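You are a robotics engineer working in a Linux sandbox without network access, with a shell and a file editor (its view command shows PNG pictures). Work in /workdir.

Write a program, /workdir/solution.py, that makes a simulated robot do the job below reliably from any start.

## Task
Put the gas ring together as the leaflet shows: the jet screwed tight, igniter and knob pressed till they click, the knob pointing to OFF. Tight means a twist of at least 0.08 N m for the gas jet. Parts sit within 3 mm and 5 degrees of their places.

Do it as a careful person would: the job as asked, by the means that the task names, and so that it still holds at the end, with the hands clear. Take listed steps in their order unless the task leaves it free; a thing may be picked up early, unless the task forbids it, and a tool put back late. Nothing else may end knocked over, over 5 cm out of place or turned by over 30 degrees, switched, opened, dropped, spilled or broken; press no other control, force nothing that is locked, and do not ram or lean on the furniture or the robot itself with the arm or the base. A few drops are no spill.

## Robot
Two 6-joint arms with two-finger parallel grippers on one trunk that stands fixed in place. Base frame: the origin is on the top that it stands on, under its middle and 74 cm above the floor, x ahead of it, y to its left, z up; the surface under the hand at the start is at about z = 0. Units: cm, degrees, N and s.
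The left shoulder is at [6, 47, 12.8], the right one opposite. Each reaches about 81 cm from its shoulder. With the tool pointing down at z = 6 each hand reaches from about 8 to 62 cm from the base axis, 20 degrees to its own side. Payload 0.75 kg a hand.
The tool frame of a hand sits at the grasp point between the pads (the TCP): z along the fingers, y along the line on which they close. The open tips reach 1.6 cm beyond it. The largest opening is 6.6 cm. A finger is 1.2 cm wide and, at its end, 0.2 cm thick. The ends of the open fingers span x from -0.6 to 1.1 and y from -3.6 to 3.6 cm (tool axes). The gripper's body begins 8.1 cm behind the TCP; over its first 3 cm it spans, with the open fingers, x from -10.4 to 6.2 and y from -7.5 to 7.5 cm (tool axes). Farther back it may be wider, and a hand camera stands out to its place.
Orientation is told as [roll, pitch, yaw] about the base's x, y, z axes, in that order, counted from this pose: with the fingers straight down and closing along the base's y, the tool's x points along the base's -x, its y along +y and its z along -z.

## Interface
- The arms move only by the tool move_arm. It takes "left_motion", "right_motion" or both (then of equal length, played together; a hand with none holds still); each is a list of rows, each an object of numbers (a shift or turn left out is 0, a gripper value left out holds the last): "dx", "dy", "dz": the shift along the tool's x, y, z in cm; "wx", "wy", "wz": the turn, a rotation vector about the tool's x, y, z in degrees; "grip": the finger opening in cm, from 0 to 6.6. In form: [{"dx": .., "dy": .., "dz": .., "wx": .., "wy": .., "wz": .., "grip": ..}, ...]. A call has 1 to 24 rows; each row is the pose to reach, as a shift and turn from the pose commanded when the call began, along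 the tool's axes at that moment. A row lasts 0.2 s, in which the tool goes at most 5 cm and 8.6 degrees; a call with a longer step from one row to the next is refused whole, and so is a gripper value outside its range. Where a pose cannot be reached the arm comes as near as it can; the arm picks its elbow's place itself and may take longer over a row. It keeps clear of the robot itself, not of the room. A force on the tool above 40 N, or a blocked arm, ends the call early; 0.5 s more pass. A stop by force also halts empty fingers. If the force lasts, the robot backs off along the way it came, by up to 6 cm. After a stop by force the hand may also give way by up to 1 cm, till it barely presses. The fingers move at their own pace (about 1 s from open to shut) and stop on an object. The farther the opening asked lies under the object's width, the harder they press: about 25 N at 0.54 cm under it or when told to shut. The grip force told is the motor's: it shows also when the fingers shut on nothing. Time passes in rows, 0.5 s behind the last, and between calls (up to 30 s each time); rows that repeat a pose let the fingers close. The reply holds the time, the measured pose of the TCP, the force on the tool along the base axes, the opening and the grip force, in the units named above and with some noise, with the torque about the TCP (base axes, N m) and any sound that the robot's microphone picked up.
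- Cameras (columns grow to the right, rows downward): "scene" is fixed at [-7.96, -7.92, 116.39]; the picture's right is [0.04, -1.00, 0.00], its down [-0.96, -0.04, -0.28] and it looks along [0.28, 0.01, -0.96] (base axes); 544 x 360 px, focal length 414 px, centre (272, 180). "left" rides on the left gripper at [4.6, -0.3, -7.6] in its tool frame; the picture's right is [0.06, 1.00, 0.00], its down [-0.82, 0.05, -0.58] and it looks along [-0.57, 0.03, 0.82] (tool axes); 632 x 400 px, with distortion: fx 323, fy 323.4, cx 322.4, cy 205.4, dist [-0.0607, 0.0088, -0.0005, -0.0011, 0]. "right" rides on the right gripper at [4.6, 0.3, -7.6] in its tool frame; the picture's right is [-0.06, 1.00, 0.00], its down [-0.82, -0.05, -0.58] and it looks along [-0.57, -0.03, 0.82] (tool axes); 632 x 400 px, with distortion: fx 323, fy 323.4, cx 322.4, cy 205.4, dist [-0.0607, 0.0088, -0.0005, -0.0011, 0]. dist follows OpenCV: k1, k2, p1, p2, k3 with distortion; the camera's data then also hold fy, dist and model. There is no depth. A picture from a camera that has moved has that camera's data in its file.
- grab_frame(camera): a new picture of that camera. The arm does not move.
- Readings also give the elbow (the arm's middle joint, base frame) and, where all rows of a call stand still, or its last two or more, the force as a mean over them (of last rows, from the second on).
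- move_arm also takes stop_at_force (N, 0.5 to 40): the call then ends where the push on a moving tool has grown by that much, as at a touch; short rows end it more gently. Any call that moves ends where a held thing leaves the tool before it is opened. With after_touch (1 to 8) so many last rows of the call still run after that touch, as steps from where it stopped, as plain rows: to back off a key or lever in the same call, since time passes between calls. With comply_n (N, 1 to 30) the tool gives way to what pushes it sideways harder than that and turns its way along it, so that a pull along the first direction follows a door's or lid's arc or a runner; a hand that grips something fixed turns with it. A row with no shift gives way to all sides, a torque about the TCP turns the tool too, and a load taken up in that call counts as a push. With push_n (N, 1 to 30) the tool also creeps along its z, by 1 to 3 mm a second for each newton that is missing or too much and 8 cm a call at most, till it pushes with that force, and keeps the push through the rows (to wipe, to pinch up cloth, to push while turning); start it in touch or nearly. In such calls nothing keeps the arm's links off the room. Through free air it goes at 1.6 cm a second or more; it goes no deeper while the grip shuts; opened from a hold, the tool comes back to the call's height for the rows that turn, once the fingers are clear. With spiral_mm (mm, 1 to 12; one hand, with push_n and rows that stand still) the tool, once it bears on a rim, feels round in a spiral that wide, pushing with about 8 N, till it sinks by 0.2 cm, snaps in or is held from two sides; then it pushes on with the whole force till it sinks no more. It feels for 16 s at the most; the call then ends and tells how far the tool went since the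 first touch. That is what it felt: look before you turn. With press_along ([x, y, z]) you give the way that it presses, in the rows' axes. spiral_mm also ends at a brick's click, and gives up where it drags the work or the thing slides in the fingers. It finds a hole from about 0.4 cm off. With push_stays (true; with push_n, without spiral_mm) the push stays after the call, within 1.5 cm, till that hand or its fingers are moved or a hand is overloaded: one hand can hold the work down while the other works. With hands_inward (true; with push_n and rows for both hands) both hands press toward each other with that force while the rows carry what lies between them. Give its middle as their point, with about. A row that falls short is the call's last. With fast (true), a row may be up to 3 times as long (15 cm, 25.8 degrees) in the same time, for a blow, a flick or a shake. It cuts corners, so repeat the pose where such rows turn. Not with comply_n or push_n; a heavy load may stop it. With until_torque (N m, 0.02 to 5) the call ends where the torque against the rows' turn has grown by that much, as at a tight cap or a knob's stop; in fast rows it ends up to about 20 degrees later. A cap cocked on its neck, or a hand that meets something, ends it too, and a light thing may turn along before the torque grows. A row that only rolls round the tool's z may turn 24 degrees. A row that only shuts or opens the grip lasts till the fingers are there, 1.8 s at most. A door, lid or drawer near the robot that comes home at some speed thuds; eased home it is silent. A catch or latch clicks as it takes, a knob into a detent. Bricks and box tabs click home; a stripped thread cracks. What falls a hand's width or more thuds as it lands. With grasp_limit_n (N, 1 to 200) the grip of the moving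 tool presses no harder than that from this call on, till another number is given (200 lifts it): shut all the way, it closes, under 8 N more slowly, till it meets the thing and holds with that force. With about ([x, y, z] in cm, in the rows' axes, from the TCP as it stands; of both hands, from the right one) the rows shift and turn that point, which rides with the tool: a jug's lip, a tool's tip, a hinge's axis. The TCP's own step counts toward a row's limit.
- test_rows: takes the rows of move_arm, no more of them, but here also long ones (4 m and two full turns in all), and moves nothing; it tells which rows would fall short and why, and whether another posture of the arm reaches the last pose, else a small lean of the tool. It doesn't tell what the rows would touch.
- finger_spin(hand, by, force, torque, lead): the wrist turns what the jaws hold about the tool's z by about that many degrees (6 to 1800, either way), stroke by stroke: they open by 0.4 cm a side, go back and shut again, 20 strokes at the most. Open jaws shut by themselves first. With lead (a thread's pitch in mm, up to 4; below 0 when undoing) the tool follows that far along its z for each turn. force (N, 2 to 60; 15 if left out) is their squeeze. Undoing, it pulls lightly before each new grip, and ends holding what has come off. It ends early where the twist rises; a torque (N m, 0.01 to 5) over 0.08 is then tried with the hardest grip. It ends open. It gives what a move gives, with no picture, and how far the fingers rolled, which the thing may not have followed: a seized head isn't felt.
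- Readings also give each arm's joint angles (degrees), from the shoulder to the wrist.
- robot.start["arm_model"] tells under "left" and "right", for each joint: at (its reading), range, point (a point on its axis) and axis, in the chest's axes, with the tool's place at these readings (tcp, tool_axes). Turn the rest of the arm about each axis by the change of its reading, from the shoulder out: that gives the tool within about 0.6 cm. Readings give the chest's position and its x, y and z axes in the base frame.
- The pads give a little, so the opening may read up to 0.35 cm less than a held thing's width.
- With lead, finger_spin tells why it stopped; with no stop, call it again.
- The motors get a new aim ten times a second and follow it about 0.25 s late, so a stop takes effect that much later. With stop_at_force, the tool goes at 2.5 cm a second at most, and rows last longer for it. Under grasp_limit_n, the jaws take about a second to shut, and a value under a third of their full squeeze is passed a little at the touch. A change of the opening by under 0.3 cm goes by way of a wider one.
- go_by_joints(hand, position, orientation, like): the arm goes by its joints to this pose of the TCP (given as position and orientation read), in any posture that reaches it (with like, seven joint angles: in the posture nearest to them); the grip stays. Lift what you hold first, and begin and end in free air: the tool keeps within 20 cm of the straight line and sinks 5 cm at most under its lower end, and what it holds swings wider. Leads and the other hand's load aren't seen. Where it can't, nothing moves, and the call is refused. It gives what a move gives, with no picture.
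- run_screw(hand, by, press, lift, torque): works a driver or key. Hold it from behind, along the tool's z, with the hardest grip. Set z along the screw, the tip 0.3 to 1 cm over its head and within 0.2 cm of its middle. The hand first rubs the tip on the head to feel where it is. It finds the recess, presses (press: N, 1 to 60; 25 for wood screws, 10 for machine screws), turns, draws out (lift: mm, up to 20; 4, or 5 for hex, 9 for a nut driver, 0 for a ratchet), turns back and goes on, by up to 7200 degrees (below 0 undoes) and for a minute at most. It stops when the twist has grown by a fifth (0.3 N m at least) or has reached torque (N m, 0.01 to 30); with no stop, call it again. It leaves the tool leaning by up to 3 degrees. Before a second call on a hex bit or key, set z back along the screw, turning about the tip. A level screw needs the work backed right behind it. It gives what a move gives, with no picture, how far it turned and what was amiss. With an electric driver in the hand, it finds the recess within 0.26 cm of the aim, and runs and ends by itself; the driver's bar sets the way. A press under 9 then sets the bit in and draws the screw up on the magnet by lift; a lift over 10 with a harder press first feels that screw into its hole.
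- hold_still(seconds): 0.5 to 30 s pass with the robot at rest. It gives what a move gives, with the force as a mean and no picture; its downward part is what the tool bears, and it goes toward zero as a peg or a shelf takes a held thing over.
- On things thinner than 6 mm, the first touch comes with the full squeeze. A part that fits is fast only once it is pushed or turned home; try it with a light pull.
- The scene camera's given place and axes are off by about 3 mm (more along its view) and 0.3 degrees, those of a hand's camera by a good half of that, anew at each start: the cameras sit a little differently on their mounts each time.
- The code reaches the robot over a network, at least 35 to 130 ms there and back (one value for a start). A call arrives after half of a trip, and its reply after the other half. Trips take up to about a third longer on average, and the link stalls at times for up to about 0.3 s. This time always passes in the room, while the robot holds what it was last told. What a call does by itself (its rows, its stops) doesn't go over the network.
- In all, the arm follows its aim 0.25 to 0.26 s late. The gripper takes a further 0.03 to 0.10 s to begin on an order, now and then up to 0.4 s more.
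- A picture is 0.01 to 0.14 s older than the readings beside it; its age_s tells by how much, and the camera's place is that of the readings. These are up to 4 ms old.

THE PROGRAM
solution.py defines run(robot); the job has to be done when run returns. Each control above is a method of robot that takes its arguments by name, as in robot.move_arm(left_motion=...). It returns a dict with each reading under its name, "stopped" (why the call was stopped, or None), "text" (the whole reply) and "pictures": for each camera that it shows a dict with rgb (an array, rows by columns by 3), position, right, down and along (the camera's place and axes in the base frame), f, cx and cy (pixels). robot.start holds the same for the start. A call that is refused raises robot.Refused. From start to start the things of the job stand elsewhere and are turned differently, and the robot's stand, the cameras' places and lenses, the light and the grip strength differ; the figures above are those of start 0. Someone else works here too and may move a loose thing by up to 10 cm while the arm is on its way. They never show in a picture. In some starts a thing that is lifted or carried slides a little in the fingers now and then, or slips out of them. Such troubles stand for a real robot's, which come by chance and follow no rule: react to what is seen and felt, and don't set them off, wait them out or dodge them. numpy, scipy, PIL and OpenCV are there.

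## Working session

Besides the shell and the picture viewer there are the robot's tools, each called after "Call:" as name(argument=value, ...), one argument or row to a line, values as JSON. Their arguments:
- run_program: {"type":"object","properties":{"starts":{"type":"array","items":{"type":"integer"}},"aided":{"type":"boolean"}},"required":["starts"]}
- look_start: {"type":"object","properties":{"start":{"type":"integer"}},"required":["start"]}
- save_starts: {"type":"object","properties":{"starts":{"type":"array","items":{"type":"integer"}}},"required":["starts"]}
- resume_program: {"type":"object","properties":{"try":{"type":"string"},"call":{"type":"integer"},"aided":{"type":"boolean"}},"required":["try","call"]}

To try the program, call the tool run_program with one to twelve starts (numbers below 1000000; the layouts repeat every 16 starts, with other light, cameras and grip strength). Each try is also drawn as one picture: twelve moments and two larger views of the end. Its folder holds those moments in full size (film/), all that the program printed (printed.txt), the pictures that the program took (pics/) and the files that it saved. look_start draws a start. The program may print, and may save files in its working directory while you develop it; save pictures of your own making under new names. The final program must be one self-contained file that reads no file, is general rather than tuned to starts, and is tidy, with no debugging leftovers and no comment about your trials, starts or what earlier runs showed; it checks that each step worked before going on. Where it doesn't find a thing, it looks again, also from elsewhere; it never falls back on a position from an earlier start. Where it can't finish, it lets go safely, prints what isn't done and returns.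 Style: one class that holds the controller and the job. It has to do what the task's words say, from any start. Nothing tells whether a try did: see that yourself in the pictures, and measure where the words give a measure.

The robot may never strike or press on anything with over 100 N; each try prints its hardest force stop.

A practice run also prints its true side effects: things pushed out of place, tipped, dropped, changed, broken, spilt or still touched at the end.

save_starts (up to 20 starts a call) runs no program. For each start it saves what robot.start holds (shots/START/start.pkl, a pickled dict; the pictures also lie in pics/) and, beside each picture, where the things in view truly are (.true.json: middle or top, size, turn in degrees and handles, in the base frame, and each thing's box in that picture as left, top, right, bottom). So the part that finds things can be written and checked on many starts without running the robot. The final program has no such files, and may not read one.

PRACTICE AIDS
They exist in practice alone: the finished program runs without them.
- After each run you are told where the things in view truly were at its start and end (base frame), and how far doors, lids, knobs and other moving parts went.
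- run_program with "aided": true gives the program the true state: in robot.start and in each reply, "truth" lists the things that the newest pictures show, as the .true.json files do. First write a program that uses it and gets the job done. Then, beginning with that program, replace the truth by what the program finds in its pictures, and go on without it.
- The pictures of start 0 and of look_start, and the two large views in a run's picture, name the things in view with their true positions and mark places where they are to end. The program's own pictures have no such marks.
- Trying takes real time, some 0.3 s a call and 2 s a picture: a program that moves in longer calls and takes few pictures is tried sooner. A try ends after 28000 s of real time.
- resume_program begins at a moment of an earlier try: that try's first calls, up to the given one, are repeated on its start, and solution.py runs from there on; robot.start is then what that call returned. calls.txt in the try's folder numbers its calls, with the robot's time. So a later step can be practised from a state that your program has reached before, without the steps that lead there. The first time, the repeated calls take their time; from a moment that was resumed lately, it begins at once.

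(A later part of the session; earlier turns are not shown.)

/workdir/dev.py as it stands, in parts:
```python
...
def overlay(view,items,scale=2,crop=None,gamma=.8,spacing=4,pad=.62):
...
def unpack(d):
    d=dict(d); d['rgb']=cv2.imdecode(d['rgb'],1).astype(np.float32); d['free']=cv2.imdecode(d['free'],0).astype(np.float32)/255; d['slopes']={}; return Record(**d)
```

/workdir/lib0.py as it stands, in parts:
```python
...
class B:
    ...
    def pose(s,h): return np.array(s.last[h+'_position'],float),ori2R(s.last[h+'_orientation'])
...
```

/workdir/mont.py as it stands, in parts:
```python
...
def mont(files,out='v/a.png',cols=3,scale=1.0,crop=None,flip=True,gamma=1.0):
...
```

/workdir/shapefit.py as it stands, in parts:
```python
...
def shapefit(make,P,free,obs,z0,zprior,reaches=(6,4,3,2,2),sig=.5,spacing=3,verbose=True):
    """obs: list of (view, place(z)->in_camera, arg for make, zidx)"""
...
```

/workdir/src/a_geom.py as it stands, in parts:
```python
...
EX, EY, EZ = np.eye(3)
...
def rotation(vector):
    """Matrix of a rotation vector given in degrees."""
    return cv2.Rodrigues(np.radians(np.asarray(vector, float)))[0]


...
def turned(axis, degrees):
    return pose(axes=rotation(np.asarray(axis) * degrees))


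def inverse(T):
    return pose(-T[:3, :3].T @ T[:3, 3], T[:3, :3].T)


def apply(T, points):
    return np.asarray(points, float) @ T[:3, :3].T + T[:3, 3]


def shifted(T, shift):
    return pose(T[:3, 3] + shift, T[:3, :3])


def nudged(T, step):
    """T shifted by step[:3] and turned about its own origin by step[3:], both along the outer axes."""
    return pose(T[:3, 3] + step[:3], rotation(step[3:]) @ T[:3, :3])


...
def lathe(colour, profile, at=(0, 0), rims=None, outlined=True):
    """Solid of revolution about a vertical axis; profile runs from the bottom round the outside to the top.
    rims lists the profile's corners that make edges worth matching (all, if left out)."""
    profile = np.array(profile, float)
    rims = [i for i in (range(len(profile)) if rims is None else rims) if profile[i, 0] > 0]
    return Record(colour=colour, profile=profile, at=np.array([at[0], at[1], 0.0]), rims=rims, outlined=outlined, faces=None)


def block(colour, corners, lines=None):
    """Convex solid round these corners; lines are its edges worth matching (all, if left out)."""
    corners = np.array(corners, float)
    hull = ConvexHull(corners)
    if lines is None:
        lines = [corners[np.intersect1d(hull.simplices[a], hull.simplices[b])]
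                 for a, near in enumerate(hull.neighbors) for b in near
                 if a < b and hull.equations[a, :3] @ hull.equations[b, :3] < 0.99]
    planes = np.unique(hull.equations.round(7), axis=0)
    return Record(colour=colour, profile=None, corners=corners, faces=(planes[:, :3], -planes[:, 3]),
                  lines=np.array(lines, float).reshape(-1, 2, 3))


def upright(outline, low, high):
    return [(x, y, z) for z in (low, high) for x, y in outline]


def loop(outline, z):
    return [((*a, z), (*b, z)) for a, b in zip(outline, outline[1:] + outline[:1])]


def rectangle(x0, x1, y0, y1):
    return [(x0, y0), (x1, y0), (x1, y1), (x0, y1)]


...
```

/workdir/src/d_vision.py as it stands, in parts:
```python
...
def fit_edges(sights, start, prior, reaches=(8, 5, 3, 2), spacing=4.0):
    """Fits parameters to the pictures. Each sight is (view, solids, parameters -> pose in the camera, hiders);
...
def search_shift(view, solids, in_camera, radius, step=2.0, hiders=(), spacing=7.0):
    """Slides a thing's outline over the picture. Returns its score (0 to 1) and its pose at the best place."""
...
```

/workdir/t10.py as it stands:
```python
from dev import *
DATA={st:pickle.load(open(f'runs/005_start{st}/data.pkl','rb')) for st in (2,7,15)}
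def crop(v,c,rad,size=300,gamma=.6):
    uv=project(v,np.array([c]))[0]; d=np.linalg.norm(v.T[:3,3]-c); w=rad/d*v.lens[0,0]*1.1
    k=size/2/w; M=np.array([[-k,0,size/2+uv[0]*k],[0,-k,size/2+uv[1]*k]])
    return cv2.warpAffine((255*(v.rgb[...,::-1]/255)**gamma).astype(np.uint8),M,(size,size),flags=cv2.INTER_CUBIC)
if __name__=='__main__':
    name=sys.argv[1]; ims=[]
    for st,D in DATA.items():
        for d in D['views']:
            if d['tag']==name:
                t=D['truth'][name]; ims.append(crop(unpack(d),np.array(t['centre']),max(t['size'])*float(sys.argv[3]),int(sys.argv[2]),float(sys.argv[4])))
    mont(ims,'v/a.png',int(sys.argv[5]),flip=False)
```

View /workdir/v/b.png

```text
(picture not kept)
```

View /workdir/v/a.png

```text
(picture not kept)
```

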